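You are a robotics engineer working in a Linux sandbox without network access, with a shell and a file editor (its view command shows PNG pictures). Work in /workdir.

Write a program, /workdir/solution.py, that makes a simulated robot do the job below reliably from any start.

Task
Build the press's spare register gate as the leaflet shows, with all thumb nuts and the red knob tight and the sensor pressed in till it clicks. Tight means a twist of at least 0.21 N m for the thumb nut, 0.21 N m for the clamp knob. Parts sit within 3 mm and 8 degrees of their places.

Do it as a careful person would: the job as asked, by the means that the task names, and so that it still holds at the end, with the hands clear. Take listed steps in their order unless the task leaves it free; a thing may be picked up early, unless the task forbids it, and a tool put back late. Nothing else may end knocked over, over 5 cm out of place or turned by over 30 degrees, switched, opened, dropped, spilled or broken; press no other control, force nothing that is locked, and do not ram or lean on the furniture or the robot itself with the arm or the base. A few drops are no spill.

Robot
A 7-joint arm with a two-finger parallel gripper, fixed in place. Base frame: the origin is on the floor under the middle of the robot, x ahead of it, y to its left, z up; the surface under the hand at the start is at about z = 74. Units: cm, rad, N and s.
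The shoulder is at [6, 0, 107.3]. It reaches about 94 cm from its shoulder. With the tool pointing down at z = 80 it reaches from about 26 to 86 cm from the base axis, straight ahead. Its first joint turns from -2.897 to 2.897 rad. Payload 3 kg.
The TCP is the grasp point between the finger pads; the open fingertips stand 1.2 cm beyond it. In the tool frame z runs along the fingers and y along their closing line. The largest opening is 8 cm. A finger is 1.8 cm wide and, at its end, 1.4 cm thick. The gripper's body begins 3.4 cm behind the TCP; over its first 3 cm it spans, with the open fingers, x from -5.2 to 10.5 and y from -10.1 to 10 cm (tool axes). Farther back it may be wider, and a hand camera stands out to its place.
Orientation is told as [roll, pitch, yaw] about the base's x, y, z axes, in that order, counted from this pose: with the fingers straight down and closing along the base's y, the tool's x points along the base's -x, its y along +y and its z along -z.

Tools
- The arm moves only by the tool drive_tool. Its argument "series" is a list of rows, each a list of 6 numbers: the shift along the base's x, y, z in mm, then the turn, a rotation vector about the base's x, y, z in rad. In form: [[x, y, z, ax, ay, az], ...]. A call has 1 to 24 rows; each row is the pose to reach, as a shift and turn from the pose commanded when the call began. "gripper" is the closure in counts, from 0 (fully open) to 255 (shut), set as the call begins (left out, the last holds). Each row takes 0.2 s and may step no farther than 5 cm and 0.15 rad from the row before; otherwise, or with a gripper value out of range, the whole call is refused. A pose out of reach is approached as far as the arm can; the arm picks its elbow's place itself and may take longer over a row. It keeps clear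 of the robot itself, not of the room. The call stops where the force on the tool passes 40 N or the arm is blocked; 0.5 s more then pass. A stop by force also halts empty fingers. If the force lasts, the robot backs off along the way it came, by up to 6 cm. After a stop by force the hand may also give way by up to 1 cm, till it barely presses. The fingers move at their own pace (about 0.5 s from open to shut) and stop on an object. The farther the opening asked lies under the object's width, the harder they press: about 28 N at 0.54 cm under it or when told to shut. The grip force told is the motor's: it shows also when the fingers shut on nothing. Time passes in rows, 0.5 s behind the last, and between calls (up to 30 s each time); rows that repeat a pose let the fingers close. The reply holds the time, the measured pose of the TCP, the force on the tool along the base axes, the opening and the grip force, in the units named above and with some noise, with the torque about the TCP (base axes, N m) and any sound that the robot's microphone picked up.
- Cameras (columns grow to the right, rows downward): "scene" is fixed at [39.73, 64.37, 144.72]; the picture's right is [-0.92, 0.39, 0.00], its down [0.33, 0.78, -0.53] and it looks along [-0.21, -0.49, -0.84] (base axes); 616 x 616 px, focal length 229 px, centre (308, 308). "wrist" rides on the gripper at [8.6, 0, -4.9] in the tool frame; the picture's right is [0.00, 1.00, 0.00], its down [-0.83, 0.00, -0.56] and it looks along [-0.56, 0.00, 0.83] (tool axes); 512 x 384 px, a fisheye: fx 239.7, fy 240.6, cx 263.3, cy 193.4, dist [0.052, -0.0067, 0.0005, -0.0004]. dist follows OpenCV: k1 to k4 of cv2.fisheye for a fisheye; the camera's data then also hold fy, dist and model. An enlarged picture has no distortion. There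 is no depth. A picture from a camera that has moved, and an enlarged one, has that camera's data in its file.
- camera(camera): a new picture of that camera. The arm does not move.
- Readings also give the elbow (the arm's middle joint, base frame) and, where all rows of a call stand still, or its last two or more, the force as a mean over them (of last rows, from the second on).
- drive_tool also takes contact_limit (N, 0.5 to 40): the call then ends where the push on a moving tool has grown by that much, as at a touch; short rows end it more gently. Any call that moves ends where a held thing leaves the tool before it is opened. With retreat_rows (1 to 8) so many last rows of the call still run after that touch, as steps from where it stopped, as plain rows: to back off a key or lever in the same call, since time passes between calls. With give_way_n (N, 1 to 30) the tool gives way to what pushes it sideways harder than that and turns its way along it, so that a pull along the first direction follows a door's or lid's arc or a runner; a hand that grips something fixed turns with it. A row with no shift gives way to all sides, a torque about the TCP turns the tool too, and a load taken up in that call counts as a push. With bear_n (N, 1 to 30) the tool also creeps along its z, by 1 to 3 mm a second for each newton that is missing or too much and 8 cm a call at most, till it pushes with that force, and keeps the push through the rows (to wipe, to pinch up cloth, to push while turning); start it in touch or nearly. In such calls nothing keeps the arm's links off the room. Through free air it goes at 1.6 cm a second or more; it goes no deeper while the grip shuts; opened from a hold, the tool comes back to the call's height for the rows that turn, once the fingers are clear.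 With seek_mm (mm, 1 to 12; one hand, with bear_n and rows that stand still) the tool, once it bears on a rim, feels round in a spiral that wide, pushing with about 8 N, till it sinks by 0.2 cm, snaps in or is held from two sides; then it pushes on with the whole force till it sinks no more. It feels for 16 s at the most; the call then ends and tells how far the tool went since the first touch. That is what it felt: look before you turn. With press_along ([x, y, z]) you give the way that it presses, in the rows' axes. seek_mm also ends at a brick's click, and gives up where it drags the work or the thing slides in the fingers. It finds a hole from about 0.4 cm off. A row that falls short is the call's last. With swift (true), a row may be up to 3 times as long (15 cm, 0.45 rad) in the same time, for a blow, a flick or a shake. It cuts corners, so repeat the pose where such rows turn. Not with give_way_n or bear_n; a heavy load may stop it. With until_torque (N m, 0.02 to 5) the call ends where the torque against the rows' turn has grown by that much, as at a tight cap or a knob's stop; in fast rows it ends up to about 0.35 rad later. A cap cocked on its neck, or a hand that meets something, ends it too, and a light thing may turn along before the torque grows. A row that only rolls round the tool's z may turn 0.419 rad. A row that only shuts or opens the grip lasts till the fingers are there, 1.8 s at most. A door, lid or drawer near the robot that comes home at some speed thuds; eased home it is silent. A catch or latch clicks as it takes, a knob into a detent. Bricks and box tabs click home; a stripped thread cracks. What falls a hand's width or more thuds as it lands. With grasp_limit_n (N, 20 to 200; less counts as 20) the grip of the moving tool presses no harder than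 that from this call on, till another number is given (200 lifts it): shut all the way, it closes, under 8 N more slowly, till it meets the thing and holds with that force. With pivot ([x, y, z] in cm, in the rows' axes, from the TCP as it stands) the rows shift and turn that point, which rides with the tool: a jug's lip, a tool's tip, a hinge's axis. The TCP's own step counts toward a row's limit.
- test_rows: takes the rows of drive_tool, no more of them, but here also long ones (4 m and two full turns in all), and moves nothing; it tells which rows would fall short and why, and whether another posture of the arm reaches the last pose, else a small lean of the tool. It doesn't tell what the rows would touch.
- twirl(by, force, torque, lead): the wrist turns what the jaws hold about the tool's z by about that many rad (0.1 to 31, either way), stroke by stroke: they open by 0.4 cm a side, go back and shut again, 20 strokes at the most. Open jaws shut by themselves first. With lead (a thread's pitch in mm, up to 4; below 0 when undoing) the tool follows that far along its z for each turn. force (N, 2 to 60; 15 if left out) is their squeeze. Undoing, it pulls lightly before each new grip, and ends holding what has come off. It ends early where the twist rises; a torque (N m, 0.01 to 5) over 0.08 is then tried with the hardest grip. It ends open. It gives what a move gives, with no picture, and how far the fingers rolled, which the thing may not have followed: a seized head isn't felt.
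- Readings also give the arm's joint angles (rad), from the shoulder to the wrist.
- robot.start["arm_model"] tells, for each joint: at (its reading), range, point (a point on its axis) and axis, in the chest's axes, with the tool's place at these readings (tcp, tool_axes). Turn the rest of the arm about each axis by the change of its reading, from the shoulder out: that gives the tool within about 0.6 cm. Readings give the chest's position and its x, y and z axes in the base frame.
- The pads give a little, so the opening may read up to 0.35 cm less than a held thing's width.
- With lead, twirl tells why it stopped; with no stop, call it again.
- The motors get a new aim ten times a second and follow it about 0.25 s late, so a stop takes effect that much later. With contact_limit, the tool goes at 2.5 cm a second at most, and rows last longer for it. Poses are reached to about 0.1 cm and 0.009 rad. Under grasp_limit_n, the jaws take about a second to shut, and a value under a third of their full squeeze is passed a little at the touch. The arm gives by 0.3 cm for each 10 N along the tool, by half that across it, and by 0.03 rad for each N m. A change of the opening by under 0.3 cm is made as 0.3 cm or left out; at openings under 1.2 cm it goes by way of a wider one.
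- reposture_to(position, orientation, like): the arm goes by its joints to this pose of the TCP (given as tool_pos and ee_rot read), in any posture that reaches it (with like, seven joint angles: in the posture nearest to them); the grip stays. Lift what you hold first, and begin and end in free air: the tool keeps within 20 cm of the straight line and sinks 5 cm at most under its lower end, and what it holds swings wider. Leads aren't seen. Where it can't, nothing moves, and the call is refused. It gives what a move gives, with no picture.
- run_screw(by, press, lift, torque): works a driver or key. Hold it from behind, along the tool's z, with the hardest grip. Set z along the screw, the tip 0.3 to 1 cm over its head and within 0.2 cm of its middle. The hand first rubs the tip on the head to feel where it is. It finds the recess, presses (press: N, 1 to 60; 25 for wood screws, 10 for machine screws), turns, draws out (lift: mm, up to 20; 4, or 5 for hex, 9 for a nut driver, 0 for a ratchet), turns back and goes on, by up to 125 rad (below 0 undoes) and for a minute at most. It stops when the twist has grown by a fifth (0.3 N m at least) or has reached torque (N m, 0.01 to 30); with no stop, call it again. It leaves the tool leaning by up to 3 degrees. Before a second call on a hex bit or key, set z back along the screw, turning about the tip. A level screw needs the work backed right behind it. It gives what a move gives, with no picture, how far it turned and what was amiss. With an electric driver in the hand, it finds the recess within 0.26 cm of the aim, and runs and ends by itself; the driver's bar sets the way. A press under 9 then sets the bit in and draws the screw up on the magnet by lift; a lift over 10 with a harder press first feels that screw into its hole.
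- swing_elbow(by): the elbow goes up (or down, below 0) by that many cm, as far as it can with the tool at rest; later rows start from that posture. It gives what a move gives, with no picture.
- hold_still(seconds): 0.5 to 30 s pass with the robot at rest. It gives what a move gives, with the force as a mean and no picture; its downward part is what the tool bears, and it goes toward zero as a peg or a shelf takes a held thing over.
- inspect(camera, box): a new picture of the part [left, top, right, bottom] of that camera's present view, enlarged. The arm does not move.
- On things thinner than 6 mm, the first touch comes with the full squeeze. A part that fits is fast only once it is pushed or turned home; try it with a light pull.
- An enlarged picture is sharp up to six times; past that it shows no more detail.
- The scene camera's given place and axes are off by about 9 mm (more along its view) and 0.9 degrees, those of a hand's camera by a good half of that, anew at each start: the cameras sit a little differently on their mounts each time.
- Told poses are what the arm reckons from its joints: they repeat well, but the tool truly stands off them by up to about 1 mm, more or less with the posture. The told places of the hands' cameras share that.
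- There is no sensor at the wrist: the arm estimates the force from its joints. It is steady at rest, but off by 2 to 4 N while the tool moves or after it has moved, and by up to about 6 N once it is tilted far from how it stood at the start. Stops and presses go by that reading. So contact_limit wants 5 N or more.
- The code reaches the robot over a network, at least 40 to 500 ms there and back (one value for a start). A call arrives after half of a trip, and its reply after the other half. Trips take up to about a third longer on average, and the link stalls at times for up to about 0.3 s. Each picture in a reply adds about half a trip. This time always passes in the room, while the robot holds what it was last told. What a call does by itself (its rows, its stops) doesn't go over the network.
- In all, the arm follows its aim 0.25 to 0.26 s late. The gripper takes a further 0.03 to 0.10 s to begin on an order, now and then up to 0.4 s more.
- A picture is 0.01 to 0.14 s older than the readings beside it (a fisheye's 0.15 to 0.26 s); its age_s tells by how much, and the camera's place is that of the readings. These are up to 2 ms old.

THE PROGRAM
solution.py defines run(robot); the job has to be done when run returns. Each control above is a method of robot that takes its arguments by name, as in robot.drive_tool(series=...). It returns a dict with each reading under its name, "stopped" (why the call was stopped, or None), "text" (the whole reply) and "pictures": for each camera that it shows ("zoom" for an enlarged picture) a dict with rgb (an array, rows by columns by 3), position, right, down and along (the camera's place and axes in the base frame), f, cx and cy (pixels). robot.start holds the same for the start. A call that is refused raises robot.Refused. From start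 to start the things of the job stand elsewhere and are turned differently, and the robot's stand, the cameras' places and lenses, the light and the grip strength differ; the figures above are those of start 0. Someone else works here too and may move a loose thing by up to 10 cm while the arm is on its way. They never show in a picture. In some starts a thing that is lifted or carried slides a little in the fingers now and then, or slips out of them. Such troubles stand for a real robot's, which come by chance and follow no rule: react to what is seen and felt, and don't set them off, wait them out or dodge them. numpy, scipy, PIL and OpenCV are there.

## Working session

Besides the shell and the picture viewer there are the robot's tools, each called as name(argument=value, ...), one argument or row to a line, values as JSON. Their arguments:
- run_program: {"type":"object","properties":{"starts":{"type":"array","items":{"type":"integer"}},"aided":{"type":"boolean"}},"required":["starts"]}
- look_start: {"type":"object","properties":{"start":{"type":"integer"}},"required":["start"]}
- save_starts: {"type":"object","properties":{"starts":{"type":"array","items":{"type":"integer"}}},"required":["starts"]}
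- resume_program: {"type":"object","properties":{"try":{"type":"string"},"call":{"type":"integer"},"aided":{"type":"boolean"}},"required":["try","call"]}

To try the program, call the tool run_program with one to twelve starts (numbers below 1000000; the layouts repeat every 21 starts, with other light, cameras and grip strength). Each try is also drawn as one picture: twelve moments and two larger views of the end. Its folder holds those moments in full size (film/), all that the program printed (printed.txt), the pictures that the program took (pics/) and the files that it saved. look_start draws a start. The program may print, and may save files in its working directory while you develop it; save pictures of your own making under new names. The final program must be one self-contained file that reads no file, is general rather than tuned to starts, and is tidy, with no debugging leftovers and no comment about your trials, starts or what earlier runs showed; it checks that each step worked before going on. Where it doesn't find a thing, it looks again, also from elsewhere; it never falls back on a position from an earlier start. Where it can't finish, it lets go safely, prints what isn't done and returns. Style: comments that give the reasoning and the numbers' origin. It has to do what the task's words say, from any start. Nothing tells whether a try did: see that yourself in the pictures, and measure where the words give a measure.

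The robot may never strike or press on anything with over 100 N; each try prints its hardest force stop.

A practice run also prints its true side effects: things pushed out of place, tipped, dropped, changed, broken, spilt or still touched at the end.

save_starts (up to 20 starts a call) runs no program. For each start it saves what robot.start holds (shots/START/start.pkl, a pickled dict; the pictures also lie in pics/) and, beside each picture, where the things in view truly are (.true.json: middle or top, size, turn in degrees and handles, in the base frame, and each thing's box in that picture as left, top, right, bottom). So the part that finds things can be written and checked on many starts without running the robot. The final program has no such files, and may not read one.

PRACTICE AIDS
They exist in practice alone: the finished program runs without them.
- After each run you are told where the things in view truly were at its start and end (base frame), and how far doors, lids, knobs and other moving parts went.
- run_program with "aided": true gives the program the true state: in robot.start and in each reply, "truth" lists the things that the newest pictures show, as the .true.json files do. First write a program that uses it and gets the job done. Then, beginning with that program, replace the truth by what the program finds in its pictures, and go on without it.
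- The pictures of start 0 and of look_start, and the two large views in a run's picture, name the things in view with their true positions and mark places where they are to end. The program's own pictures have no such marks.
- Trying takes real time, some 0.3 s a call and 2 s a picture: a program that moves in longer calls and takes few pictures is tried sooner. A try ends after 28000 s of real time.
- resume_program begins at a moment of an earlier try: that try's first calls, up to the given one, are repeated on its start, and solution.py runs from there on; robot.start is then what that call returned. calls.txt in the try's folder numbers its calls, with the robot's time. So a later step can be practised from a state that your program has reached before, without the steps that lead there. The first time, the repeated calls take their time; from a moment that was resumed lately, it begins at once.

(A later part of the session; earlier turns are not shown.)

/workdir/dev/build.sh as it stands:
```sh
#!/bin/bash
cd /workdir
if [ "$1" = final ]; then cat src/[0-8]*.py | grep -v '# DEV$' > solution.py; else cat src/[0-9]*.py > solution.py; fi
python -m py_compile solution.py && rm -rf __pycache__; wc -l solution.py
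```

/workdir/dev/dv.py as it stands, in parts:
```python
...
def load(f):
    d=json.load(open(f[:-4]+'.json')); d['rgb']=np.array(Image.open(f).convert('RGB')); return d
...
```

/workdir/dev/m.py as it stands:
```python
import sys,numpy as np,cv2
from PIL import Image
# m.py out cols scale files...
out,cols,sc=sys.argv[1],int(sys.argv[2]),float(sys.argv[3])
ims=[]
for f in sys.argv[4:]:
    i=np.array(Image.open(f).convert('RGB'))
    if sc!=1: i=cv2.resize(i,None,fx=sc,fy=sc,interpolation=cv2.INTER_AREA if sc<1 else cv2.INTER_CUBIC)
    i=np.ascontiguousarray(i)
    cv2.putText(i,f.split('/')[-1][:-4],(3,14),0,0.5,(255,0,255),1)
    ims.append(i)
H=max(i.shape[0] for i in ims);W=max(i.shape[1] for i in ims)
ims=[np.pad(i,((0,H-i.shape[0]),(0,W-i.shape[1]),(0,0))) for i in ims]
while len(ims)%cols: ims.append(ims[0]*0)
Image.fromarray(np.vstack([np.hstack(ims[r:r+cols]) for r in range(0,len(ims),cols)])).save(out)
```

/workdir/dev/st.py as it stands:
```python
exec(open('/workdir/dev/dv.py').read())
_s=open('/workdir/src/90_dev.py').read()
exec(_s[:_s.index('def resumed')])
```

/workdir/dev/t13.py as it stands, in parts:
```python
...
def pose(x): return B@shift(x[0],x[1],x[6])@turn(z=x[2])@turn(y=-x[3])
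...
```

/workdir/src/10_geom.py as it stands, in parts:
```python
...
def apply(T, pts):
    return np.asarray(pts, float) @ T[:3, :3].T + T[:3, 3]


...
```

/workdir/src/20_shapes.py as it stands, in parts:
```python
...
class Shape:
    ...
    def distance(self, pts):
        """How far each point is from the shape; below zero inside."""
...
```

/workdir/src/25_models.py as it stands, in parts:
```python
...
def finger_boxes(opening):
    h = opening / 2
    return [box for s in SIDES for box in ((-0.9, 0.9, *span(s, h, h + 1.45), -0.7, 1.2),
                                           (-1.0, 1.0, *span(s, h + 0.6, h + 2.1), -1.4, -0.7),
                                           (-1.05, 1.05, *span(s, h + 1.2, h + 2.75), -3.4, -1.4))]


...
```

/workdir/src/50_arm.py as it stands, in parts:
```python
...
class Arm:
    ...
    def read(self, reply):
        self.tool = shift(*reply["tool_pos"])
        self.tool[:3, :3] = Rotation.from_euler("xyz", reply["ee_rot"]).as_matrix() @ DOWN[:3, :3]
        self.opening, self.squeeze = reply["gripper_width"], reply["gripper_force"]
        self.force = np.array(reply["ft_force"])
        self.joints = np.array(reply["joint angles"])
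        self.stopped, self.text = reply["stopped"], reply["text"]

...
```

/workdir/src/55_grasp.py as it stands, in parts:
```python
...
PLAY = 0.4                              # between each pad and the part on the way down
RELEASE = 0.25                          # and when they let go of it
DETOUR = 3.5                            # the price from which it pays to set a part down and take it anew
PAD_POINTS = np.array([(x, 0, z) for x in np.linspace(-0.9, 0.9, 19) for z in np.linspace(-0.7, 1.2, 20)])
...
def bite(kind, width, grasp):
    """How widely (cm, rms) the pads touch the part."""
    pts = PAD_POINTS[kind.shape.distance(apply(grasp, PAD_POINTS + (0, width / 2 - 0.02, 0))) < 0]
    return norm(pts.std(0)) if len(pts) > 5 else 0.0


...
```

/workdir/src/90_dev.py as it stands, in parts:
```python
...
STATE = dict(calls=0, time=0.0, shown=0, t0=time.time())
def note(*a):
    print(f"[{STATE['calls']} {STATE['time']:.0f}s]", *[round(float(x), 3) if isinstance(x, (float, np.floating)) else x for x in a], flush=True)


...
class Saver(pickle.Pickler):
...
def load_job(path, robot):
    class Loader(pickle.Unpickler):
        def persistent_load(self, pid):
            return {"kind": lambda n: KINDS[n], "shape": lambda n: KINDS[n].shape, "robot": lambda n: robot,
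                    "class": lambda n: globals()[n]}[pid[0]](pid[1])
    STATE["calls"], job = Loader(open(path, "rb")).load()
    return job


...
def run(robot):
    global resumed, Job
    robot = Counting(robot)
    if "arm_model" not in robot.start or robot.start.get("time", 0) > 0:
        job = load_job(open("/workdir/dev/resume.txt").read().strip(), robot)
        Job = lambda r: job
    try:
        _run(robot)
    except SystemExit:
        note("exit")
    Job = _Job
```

```bash
cd /workdir; python - <<'E'
def sub(f,a,b):
    s=open(f).read(); assert a in s,(f,a); open(f,'w').write(s.replace(a,b,1))
f='src/55_grasp.py'
sub(f,'''    pts = PAD_POINTS[kind.shape.distance(apply(grasp, PAD_POINTS + (0, width / 2 - 0.02, 0))) < 0]
''','''    gap = kind.shape.distance(apply(grasp, PAD_POINTS + (0, width / 2, 0)))
    pts = PAD_POINTS[gap < min(gap.min(), 0.1) + 0.02]
''')
sub(f,"RELEASE = 0.25 ","RELEASE = 0.2  ")
sub('src/25_models.py',"h, h + 1.45)","h, h + 1.4)")
E
cd dev; (python t18.py 0 1 2 3 4 > /tmp/a 2>&1 &  python t18.py 5 6 7 8 9 > /tmp/b 2>&1; wait); cat /tmp/a /tmp/b | sed 's/finger 0.[01]\/0; //g'
```

```text
0 things 25 clutter 979 17s: bar 1.9/15; nut 0.8/0; nut 1.5/0; roller 1.5/0; roller 0.7/21; block 0.8/15; block NONE; spring 0.2/0; spring 0.7/15; bar 0.4/0; nut 0.4/0; nut 1.0/0; sensor 0.2/0->stage sensor 2.5/45; pad 0.7/15; guide 0.8/0; knob 0.9/0;  31
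1 things 25 clutter 937 20s: bar 3.2/15; nut 0.8/0; nut 1.3/0; roller 1.6/0; roller 0.1/0; block 0.8/15; block 0.8/15; spring 0.2/0; spring 0.2/0; bar 0.4/0; nut 0.8/0; nut 0.6/15->stage nut 0.3/0; sensor 2.2/45; pad 0.3/15; guide 1.6/15; knob 1.2/0;  14
2 things 25 clutter 799 15s: bar 2.7/15; nut 0.8/0; nut 1.3/0; roller 0.8/0; roller 0.3/15; block 0.8/15; block 1.0/15; spring 0.2/0; spring 0.2/0; bar 0.4/0; nut 0.3/0; nut 0.4/0; sensor NONE; pad 0.8/15; guide 0.8/15; knob 0.9/0;  42
3 things 25 clutter 999 26s: bar 1.3/15; nut 0.8/0; nut 1.5/0; roller 1.2/0; roller 0.1/0; block 0.7/15; block 0.8/15; spring 0.2/0; spring 0.2/0; bar 0.9/15; nut 0.3/0; nut 1.2/30->stage nut 0.3/0; sensor 0.0/0->stage sensor 2.1/45; pad 1.0/15; guide 1.0/15; knob 0.9/0;  18
4 things 25 clutter 950 16s: bar 0.8/0; nut 0.8/0; nut 1.5/0; roller 1.3/0; roller 0.7/21; block 0.8/15; block 0.8/15; spring 0.2/0; spring 0.8/15; bar 0.5/0; nut 0.4/0; nut 1.1/0; sensor 2.2/45; pad 0.3/15; guide 0.7/15; knob 0.9/0;  8
5 things 25 clutter 811 12s: block 0.1/0->stage bar 1.3/0; nut 0.8/0; nut 1.3/0; roller 0.8/0; roller 0.7/21; block 0.7/15; block 0.8/15; spring 0.2/0; spring 0.3/0; bar 0.6/0; nut 0.3/0; nut 0.3/15->stage nut 0.3/0; sensor 2.1/45; pad 0.5/15; guide 0.7/15; knob 1.1/0;  21
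6 things 25 clutter 924 18s: bar 0.7/0; nut 0.8/0; nut 1.5/0; roller 1.6/0; roller 0.3/15; block 0.8/15; block 2.2/30; spring 0.2/0; spring 0.4/15; bar 0.4/0; nut 0.7/0; nut 3.1/15->stage nut 0.3/0; sensor 0.0/0->stage sensor 2.1/45; pad 0.3/15; guide 1.2/0; knob 1.1/0;  15
7 things 25 clutter 955 21s: bar 0.7/0; nut 0.8/0; nut 1.4/0; roller 1.5/0; roller 0.4/15; block 0.8/15; block 0.9/15; spring 0.3/0; spring 0.2/0; bar 0.4/0; nut 0.4/0; nut 0.6/0; sensor 0.0/0->stage sensor 2.5/45; pad 0.8/15; guide 2.3/15; knob 0.8/15->stage knob 1.1/0;  16
8 things 25 clutter 897 18s: bar 1.5/0; nut 0.9/0; nut 2.0/0; roller 0.8/0; roller 0.1/0; block 0.8/15; block 0.9/15; spring 0.2/0; spring 0.6/15; bar 0.4/0; nut 0.8/0; nut 0.4/15->stage nut 0.4/0; sensor 1.2/30->stage sensor 2.1/45; pad 0.2/15; guide 0.7/0; knob 0.9/0;  15
9 things 25 clutter 962 19s: block 0.2/0->stage bar 0.5/0; nut 0.8/0; nut 1.9/0; roller 1.4/0; roller 0.1/0; block 0.7/15; block 0.8/15; spring 0.6/15; spring 0.8/15; bar 0.4/0; nut 1.3/30->stage nut 0.3/0; nut 0.8/15->stage nut 0.3/0; sensor 0.3/15->stage sensor 2.2/45; pad 1.4/15; guide 3.2/0->stage guide 1.0/0; knob 1.0/0;  26
```

```bash
cd /workdir; python - <<'E'
def sub(f,a,b):
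    s=open(f).read(); assert a in s,(f,a); open(f,'w').write(s.replace(a,b,1))
sub('src/90_dev.py','''    except SystemExit:
        note("exit")''','''    except SystemExit:
        note("exit")
    except Exception:
        import traceback; print(traceback.format_exc()[-900:])
    print("\\n" * 3 + "." * 3000 + f"\\nreal {time.time() - STATE['t0']:.0f}s")''')
sub('src/90_dev.py','''    STATE["calls"], job = Loader(open(path, "rb")).load()
''','''    STATE["calls"], job = Loader(open(path, "rb")).load()
''')
E
sed -i 's/    print("\\n" \* 3 + "\." \* 3000 + f"\\nreal/    print(f"real/' src/90_dev.py; tail -12 src/90_dev.py; dev/build.sh
```

```text
    robot = Counting(robot)
    if "arm_model" not in robot.start or robot.start.get("time", 0) > 0:
        job = load_job(open("/workdir/dev/resume.txt").read().strip(), robot)
        Job = lambda r: job
    try:
        _run(robot)
    except SystemExit:
        note("exit")
    except Exception:
        import traceback; print(traceback.format_exc()[-900:])
    print(f"real {time.time() - STATE['t0']:.0f}s")
    Job = _Job
1638 solution.py
```

run_program(
  starts=[8,1],
)

```text
start 8: the program ran to its end; ended at 759 s after 435 calls; force stops 0; side effects: gate spring1 is still touched; picture: runs/018_start8/film.png
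truly, at the start (base frame, cm): drive roller middle [8.2, 66.6, 76.6], turned 49.0 degrees; pinch roller middle [3.7, 70.5, 76.6], turned 49.0 degrees; bridge bar middle [18.4, 64.4, 74.6], turned 44.0 degrees; head stop bar middle [19.8, 53.3, 74.7], turned 46.0 degrees; stop finger middle [58.7, 35.8, 76.6], turned -32.0 degrees; stop finger middle [63.5, 32.8, 76.6], turned -32.0 degrees; stop finger middle [68.2, 29.8, 76.6], turned -32.0 degrees; stop finger middle [73.0, 26.8, 76.6], turned -32.0 degrees; bearing block middle [52.5, 49.1, 76.2], turned -140.0 degrees; pinch spring middle [60.6, 10.0, 75.0], turned -93.0 degrees; bearing block middle [40.4, 22.8, 76.2], turned 22.0 degrees; pinch spring middle [36.0, 16.5, 75.0], turned 40.0 degrees; side guide middle [56.6, 21.0, 74.7], turned 42.0 degrees; jogger pad middle [56.3, 1.5, 75.1], turned 57.0 degrees; clamp knob middle [52.8, 13.6, 74.8], turned -150.0 degrees; sheet sensor middle [47.3, 25.9, 75.1], turned 0.0 degrees
truly, at the end (base frame, cm): drive roller middle [37.2, 44.2, 76.4], turned -45.0 degrees; pinch roller middle [37.2, 44.2, 78.8], turned -45.0 degrees; bridge bar middle [18.4, 64.4, 74.6], turned 44.0 degrees; head stop bar middle [41.9, 49.0, 76.7], turned -45.0 degrees; stop finger middle [46.1, 44.7, 78.0], turned -45.0 degrees; stop finger middle [43.3, 47.5, 78.0], turned -45.0 degrees; stop finger middle [40.5, 50.4, 78.0], turned -46.0 degrees; stop finger middle [37.7, 53.2, 78.0], turned -45.0 degrees; bearing block middle [44.8, 36.4, 81.6], turned -135.0 degrees; pinch spring middle [44.8, 36.3, 83.8], turned 133.0 degrees; side guide middle [56.6, 21.0, 74.7], turned 42.0 degrees; jogger pad middle [56.3, 1.5, 75.1], turned 57.0 degrees; clamp knob middle [52.8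, 13.6, 74.8], turned -150.0 degrees; sheet sensor middle [47.3, 25.9, 75.1], turned 0.0 degrees; thumb nut middle [49.5, 41.3, 78.2], turned -107.0 degrees; thumb nut middle [24.9, 30.4, 74.8], turned -100.0 degrees
 1.6 [ 0.7  0.4 -0.9] 38.1
[406 653s] in hand 0.988 [-0.005  0.014 -0.015  0.001  0.001 -0.   ] 1.5
[408 658s] in hand 0.98 [-0.001  0.002 -0.     0.     0.001 -0.   ] 1.5
[409 658s] carrier 0.652 [-0.007  0.022  0.025] [-0. -0.  0.]
[410 660s] over rim [ 0.043  0.076 -0.03  -0.002 -0.005  0.002] [-0.1  1.  -0.3]
[411 662s] lowered False [ 0.023  0.026  0.18  -0.002 -0.005  0.002] [0.6 0.3 1.4]
[412 679s] sought None [-0.187 -0.054  0.16   0.008 -0.009 -0.021] [3.6 0.9 5.4]
[413 680s] lowered True [-0.137 -0.034  0.13   0.003 -0.004  0.   ] [ 3.2 -0.6  8.9]
[416 683s] seated 0.47 [-0.272  0.02   0.14   0.004  0.006  0.   ]
[416 683s] ===== right spring real 522s
[416 683s] plan pinch spring 0.674 [36.056 16.561 75.031] pitch 15.001 False
[419 690s] far 0.984 [ 0.039  0.036  0.003 -0.    -0.    -0.   ]
[421 692s] near 0.997 [-0.011  0.001 -0.003 -0.002 -0.002 -0.   ] low -0.005
[422 695s] down None [-0.013  0.004  0.015  0.001  0.004  0.003] [ 1.  -1.2  0.6]
[423 696s] shut 1.5 1.6 [ 1.1 -1.2  0.7] 37.9
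[425 698s] in hand 0.978 [ 0.036  0.018 -0.049  0.     0.002  0.   ] 1.5
[427 702s] in hand 0.952 [ 0.013  0.    -0.008 -0.    -0.001 -0.   ] 1.5
[428 702s] carrier 0.727 [-0.002 -0.003 -0.002] [-0. -0. -0.]
[429 704s] over rim [-0.     0.02   0.056  0.003 -0.002  0.004] [-0.4 -0.9 -0.6]
[430 706s] lowered True [ 0.07   0.03   0.166  0.003 -0.005  0.004] [ 1.1 -0.9  3.6]
[431 723s] sought None [ 0.19   0.06   0.166  0.003 -0.002 -0.02 ] [-2.1  1.5  3.5]
[432 724s] lowered False [ 0.18  -0.     0.186  0.006 -0.002  0.008] [-0.8 -0.2  1.5]
[433 741s] sought None [-0.17   0.19   0.186 -0.005 -0.001 -0.017] [ 3.7 -2.8  6.5]
[434 742s] lowered False [-0.17   0.24   0.206 -0.003 -0.006  0.003] [ 2.7 -2.2  0.8]
[435 759s] sought None [ 0.06  -0.13   0.206  0.014  0.005  0.008] [-0.1  2.2  4.1]
Traceback (most recent call last):
  File "solution.py", line 1632, in run
    _run(robot)
    ~~~~^^^^^^^
  File "solution.py", line 1550, in run
    job.build()
    ~~~~~~~~~^^
  File "solution.py", line 1544, in build
    self.install(seat)
    ~~~~~~~~~~~~^^^^^^
  File "solution.py", line 1530, in install
    self.insert(seat)
    ~~~~~~~~~~~^^^^^^
  File "solution.py", line 1441, in insert
    self.lower(tool, 1.2 if seat.kind is SENSOR else 0.15)
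    ~~~~~~~~~~^^^^^^^^^^^^^^^^^^^^^^^^^^^^^^^^^^^^^^^^^^^^
  File "solution.py", line 1397, in lower
    raise Trouble(f"the {self.held.kind.name} does not go in")
<run_path>.Trouble: the pinch spring does not go in

real 619s

start 1: the program ran to its end; ended at 734 s after 398 calls; force stops 0; side effects: gate spring1 is still touched; picture: runs/018_start1/film.png
truly, at the start (base frame, cm): drive roller middle [-1.5, 72.9, 76.6], turned 41.0 degrees; pinch roller middle [-5.4, 77.4, 76.6], turned 41.0 degrees; bridge bar middle [8.1, 69.2, 74.6], turned 41.0 degrees; head stop bar middle [11.2, 60.3, 74.7], turned 45.0 degrees; stop finger middle [49.8, 38.6, 76.6], turned -47.0 degrees; stop finger middle [53.6, 34.6, 76.6], turned -47.0 degrees; stop finger middle [57.5, 30.5, 76.6], turned -47.0 degrees; stop finger middle [61.4, 26.4, 76.6], turned -47.0 degrees; bearing block middle [7.9, 37.5, 76.2], turned -42.0 degrees; pinch spring middle [49.1, 48.6, 75.0], turned 12.0 degrees; bearing block middle [43.8, 16.9, 76.2], turned -55.0 degrees; pinch spring middle [50.3, 22.5, 75.0], turned 70.0 degrees; side guide middle [30.3, 18.3, 74.7], turned 112.0 degrees; jogger pad middle [51.1, 14.2, 75.1], turned -27.0 degrees; clamp knob middle [46.2, 44.0, 74.8], turned -138.0 degrees; sheet sensor middle [36.8, 28.4, 75.1], turned -52.0 degrees
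truly, at the end (base frame, cm): drive roller middle [26.5, 47.7, 76.4], turned 135.0 degrees; pinch roller middle [26.5, 47.7, 78.8], turned 135.0 degrees; bridge bar middle [8.1, 69.2, 74.6], turned 41.0 degrees; head stop bar middle [31.3, 52.5, 76.7], turned 135.0 degrees; stop finger middle [32.8, 51.0, 78.0], turned -45.0 degrees; stop finger middle [29.9, 53.8, 78.0], turned -45.0 degrees; stop finger middle [27.1, 56.7, 78.0], turned -45.0 degrees; stop finger middle [35.6, 48.3, 78.0], turned -45.0 degrees; bearing block middle [34.3, 40.0, 81.6], turned -45.0 degrees; bearing block middle [18.9, 55.4, 81.6], turned -45.0 degrees; pinch spring middle [19.0, 55.4, 83.8], turned 148.0 degrees; side guide middle [30.3, 18.3, 74.7], turned 112.0 degrees; jogger pad middle [51.1, 14.2, 75.1], turned -27.0 degrees; clamp knob middle [46.2, 44.0, 74.8], turned -138.0 degrees; sheet sensor middle [36.8, 28.4, 75.1], turned -52.0 degrees; thumb nut middle [38.9, 44.8, 78.2], turned -98.0 degrees
.1 1.4] 35.1
[370 638s] in hand 0.83 [-0.051 -0.012 -0.024  0.001  0.015 -0.   ] 1.62
[372 643s] in hand 0.667 [-0.041  0.002  0.024 -0.    -0.001  0.   ] 1.62
[373 643s] carrier 0.81 [-0.005  0.026 -0.066] [-0.  0. -0.]
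[374 645s] over rim [ 0.038  0.022  0.026  0.006 -0.    -0.001] [-0.6  0.9  0.5]
[375 646s] lowered False [ 0.008  0.052  1.476  0.006  0.001 -0.001] [-1.1  0.1  2.5]
[376 654s] sought stopped in row 2: it sank and bears again, or is held from two sides; the commanded pose is now the measured one [-0.122 -0.008 -0.174  0.011 -0.004  0.001] [-0.3  2.5  0.8]
[379 657s] seated 0.837 [-0.053  0.068 -0.177  0.013 -0.006  0.001]
[379 657s] ===== left spring real 494s
[379 657s] plan pinch spring 0.24 [50.301 22.583 75.027] pitch 0.002 False
[382 663s] far 1.0 [ 0.083 -0.092  0.005 -0.    -0.    -0.   ]
[384 665s] near 0.961 [-0.019 -0.025  0.074 -0.    -0.001  0.   ] low 0.087
[385 668s] down None [ 0.059  0.044 -0.007  0.002  0.    -0.   ] [-0.1  0.3  0.5]
[386 670s] shut 1.5 1.6 [0.  0.2 0.6] 35.4
[388 671s] in hand 0.312 [-0.005  0.011 -0.014 -0.     0.004  0.   ] 1.5
[390 676s] in hand 0.466 [-0.024  0.011  0.024  0.     0.002 -0.   ] 1.5
[391 676s] carrier 0.712 [0.008 0.046 0.003] [ 0. -0.  0.]
[392 678s] over rim [ 0.033  0.002  0.024 -0.003  0.    -0.003] [0.  0.1 1. ]
[393 680s] lowered False [ 0.053  0.052  0.584 -0.003  0.    -0.003] [-0.1  0.3  2.1]
[394 698s] sought None [ 0.113 -0.098  0.434 -0.    -0.003 -0.026] [-1.4  3.7  7.1]
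[395 699s] lowered False [ 0.143 -0.148  0.474  0.002 -0.     0.006] [-0.8  2.1  2.6]
[396 716s] sought None [-0.157 -0.148  0.394 -0.005 -0.001  0.017] [ 3.  -1.7  6.6]
[397 717s] lowered False [-0.227 -0.118  0.414 -0.001 -0.001 -0.004] [2.5 0.5 2.7]
[398 734s] sought None [ 0.183 -0.108  0.414 -0.001  0.006 -0.029] [-3.9  5.3  6.4]
Traceback (most recent call last):
  File "solution.py", line 1632, in run
    _run(robot)
    ~~~~^^^^^^^
  File "solution.py", line 1550, in run
    job.build()
    ~~~~~~~~~^^
  File "solution.py", line 1544, in build
    self.install(seat)
    ~~~~~~~~~~~~^^^^^^
  File "solution.py", line 1530, in install
    self.insert(seat)
    ~~~~~~~~~~~^^^^^^
  File "solution.py", line 1441, in insert
    self.lower(tool, 1.2 if seat.kind is SENSOR else 0.15)
    ~~~~~~~~~~^^^^^^^^^^^^^^^^^^^^^^^^^^^^^^^^^^^^^^^^^^^^
  File "solution.py", line 1397, in lower
    raise Trouble(f"the {self.held.kind.name} does not go in")
<run_path>.Trouble: the pinch spring does not go in

real 585s
```

```bash
cd /workdir; cat > dev/lg.sh <<'E'
#!/bin/bash
# lg.sh run [pattern]
grep -E "${2:-.}" /workdir/runs/$1/printed.txt | sed -E 's/; the commanded pose.*(one|got)//; s/stopped in row [0-9]+: //; s/(\.[0-9][0-9])[0-9]/\1/g; s/ +/ /g; s/\[ /[/g; s/ \]/]/g; s/-0\.(00)? /0 /g; s/0\.(00)?([] ])/0\2/g; s/0\.([0-9])/.\1/g' | cut -c1-${3:-150}
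E
chmod +x dev/lg.sh; dev/lg.sh 018_start8 "=====|lowered|sought|seated|nut |stroke|hand|carrier" | sed -n 1,130p
```

```text
[26 44s] found thumb nut [-14.42 -23.31 .02] [0 0 1.] .98
[26 44s] found thumb nut [-15.33 -11.64 .02] [0 0 1.] .91
[26 44s] found thumb nut [-18.36 -1.16 .01] [0 0 1.] .87
[26 44s] found thumb nut [25.44 -34.11 .01] [0 0 1.] .86
[26 44s] ===== head stop bar real 51s
[36 77s] in hand .98 [.01 .02 -.01 0 0 0] 2.76
[38 82s] in hand .99 [0 0 0 0 0 -0] 2.76
[39 82s] carrier .84 [-.01 .02 -.03] [0 0 -0]
[41 87s] lowered False [.02 0 .07 0 0 -0] [.5 .5 -2.9]
[44 90s] seated .96 [.03 0 .05 0 0 -0]
[44 90s] ===== left bar nut real 77s
[44 90s] plan thumb nut .88 [43.36 17.56 74.84] pitch 0 False
[53 102s] in hand .74 [-.01 .01 0 0 0 0] 2.69
[56 109s] in hand .79 [0 0 0 0 0 -0] 2.69
[57 109s] carrier .76 [-.03 -.01 -.06] [0 0 0]
[59 112s] lowered True [.01 .01 -.06 0 0 -0] [1.8 -.8 .7]
[63 117s] seated .71 [0 0 .75 0 0 -1.69]
[65 120s] nut .81 .81 .81 1.7
[82 155s] nut .85 .54 .54 1.7
[99 190s] nut .82 .27 .29 1.7
[110 214s] stroke .78 the torque grew by the amount as [1. 2.7 1.5] 2.67
[112 216s] nut .74 .10 .16 1.7
[113 219s] stroke .27 the torque grew by the amount as [1. .3 .9] 2.65
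[115 220s] nut .75 .16 .10 1.7
[116 223s] stroke .31 the torque grew by the amount as [1.5 -.8 -.8] 2.65
[118 224s] nut .75 .09 .09 1.7
[119 226s] ===== right bar nut real 174s
[119 226s] plan thumb nut 1.93 [34.48 25.18 74.84] pitch 0 False
[128 238s] in hand .73 [-.02 .01 -.01 0 0 0] 2.67
[130 243s] in hand .86 [0 0 0 0 0 0] 2.67
[131 243s] carrier .84 [-.03 .03 -.03] [0 0 -0]
[133 246s] lowered True [.01 .03 -.06 0 0 -0] [2. 0 1.2]
[137 250s] seated .71 [.02 .04 .77 0 0 -.70]
[139 252s] nut .80 .80 .85 .7
[176 309s] nut .77 .59 .57 .7
[213 365s] nut .73 .31 .31 .7
[248 417s] stroke .41 the torque grew by the amount as [.6 2.3 1.5] 2.67
[250 418s] nut .81 .06 .12 .7
[251 420s] stroke .01 the torque grew by the amount as [-.3 .7 -.9] 2.69
[253 421s] nut .83 .12 .09 .7
[254 422s] stroke 0 the torque grew by the amount as [.5 -.6 -.8] 2.67
[256 424s] nut .84 .09 .08 .7
[257 425s] ===== stop finger 1 real 308s
[266 438s] in hand .96 [-.10 0 0 0 0 0] .76
[268 441s] in hand .93 [-.02 .01 .01 0 0 0] .76
[269 441s] carrier .88 [-.02 -.03 .01] [0 0 -0]
[271 444s] lowered False [-.06 .08 1.12 0 0 0] [.3 .4 -1.]
[272 452s] sought it sank and bears again, or is held from two sides [-.11 -.01 -.08 .01 0 0] [0 1.9 .6]
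[275 455s] seated .89 [-.09 .08 -.09 .01 0 0]
[275 455s] ===== stop finger 2 real 334s
[284 467s] in hand .97 [-.11 0 -.01 0 0 0] .76
[286 470s] in hand .96 [-.01 .01 .01 0 0 0] .76
[287 470s] carrier .86 [0 -.02 -0] [0 0 -0]
[289 474s] lowered True [-.07 .10 -.09 0 0 -0] [-1.7 2.4 -.4]
[292 477s] seated .88 [-.09 .10 -.11 0 0 -0]
[292 477s] ===== stop finger 3 real 352s
[301 489s] in hand .97 [-.08 .01 0 0 0 0] .76
[303 493s] in hand .97 [.03 0 -.02 0 0 -0] .76
[304 493s] carrier .91 [-.01 0 0] [0 0 -0]
[306 497s] lowered True [-.04 .06 -.06 0 0 -0] [-.5 2.4 1.5]
[309 500s] seated .89 [0 .11 -.07 .01 -.01 0]
[309 500s] ===== stop finger 4 real 370s
[318 513s] in hand .96 [-.11 .01 -.01 0 0 0] .76
[320 517s] in hand .96 [0 0 0 0 0 0] .76
[321 517s] carrier .85 [0 .02 -0] [0 0 -0]
[323 521s] lowered True [-.03 .11 -.07 0 0 0] [-1.4 2.8 -.5]
[326 524s] seated .90 [-.03 .14 -.08 0 0 -0]
[326 524s] ===== drive roller real 390s
[335 538s] in hand .90 [-.01 .02 -.03 0 0 -0] 2.35
[337 543s] in hand .85 [0 0 -.01 0 0 -0] 2.35
[338 543s] carrier .87 [.02 .01 -.08] [0 0 -0]
[340 550s] lowered True [.02 .01 -.01 0 0 0] [.9 0 -1.7]
[343 553s] seated .89 [.03 0 -.02 0 0 0]
[343 553s] ===== pinch roller real 411s
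[352 566s] in hand .88 [-.01 .02 -.08 0 0 0] 2.35
[354 571s] in hand .90 [0 0 .04 0 0 -0] 2.35
[355 571s] carrier .89 [.03 .02 -.10] [0 0 -0]
[357 576s] lowered True [.04 -.01 -.08 0 0 -0] [-.1 -1.2 -2.3]
[360 579s] seated .90 [.03 0 -.11 0 0 0]
[360 579s] ===== left block real 430s
[369 591s] in hand .81 [-.05 -.02 -.02 0 .01 0] 1.61
[371 595s] in hand .72 [0 .01 -.01 0 0 0] 1.61
[372 595s] carrier .88 [.02 .08 -.03] [0 0 0]
[374 599s] lowered False [-.05 .05 .57 0 0 0] [1.8 2.6 -.8]
[375 604s] sought it sank and bears again, or is held from two sides [-.04 .21 0 -.01 0 -0] [.8 -2.8 2.7]
[378 607s] seated .79 [-.05 .14 -.01 -.01 0 -0]
[378 607s] ===== right block real 451s
[388 624s] in hand .78 [0 -.01 -.03 0 0 -0] 1.61
[391 633s] in hand .67 [-.02 0 0 0 .01 -0] 1.61
[392 633s] carrier .84 [.02 .01 -.09] [0 0 0]
[394 637s] lowered True [-.04 .03 -.10 0 0 0] [-.3 2. -1.6]
[397 640s] seated .78 [-.02 0 -.11 0 0 0]
[397 640s] ===== left spring real 474s
[406 653s] in hand .98 [0 .01 -.01 0 0 -0] 1.5
[408 658s] in hand .98 [0 0 0 0 0 -0] 1.5
[409 658s] carrier .65 [0 .02 .02] [0 0 0]
[411 662s] lowered False [.02 .02 .18 0 0 0] [.6 .3 1.4]
[412 679s] sought None [-.18 -.05 .16 0 0 -.02] [3.6 .9 5.4]
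[413 680s] lowered True [-.13 -.03 .13 0 0 0] [3.2 -.6 8.9]
[416 683s] seated .47 [-.27 .02 .14 0 0 0]
[416 683s] ===== right spring real 522s
[425 698s] in hand .97 [.03 .01 -.04 0 0 0] 1.5
[427 702s] in hand .95 [.01 0 0 0 0 -0] 1.5
[428 702s] carrier .72 [0 0 -0] [0 0 -0]
[430 706s] lowered True [.07 .03 .16 0 0 0] [1.1 -.9 3.6]
[431 723s] sought None [.19 .06 .16 0 0 -.02] [-2.1 1.5 3.5]
[432 724s] lowered False [.18 0 .18 0 0 0] [-.8 -.2 1.5]
[433 741s] sought None [-.17 .19 .18 0 0 -.01] [3.7 -2.8 6.5]
[434 742s] lowered False [-.17 .24 .20 0 0 0] [2.7 -2.2 .8]
[435 759s] sought None [.06 -.13 .20 .01 0 0] [-.1 2.2 4.1]
```

```bash
cd /workdir; python - <<'E'
import json
for f in ('shots/1/pics/000_scene.true.json',):
    import glob
    f=glob.glob('shots/1/**/*scene.true.json',recursive=True)[0]
    d=json.load(open(f)); d=d if isinstance(d,list) else d.get('things',d)
    print({t['name']:t['size'] for t in d})
E
ls runs/018_start1/v3[6-9]*; python dev/m.py view/a.png 4 0.8 runs/018_start1/v370_hand.jpg runs/018_start1/v379_seated.jpg runs/018_start1/v388_hand.jpg runs/018_start1/v390_hand.jpg runs/018_start8/v268_hand.jpg runs/018_start8/v275_seated.jpg runs/018_start8/v343_seated.jpg runs/018_start8/v416_seated.jpg
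```

```text
{'drive roller': [23.3, 2.4, 2.4], 'pinch roller': [23.3, 2.4, 2.4], 'bridge bar': [29.2, 6.4, 1.2], 'head stop bar': [24.8, 2.8, 1.4], 'stop finger': [2.0, 0.8, 4.0], 'bearing block': [1.7, 1.7, 4.5], 'pinch spring': [1.6, 1.6, 2.0], 'side guide': [2.4, 7.6, 1.4], 'jogger pad': [1.8, 5.0, 2.2], 'clamp knob': [3.2, 3.2, 1.6], 'sheet sensor': [2.2, 2.2, 5.6]}
runs/018_start1/v361_seated.jpg
runs/018_start1/v366_take.jpg
runs/018_start1/v370_hand.jpg
runs/018_start1/v372_hand.jpg
runs/018_start1/v373_hover.jpg
runs/018_start1/v379_seated.jpg
runs/018_start1/v384_take.jpg
runs/018_start1/v388_hand.jpg
runs/018_start1/v390_hand.jpg
runs/018_start1/v391_hover.jpg
```

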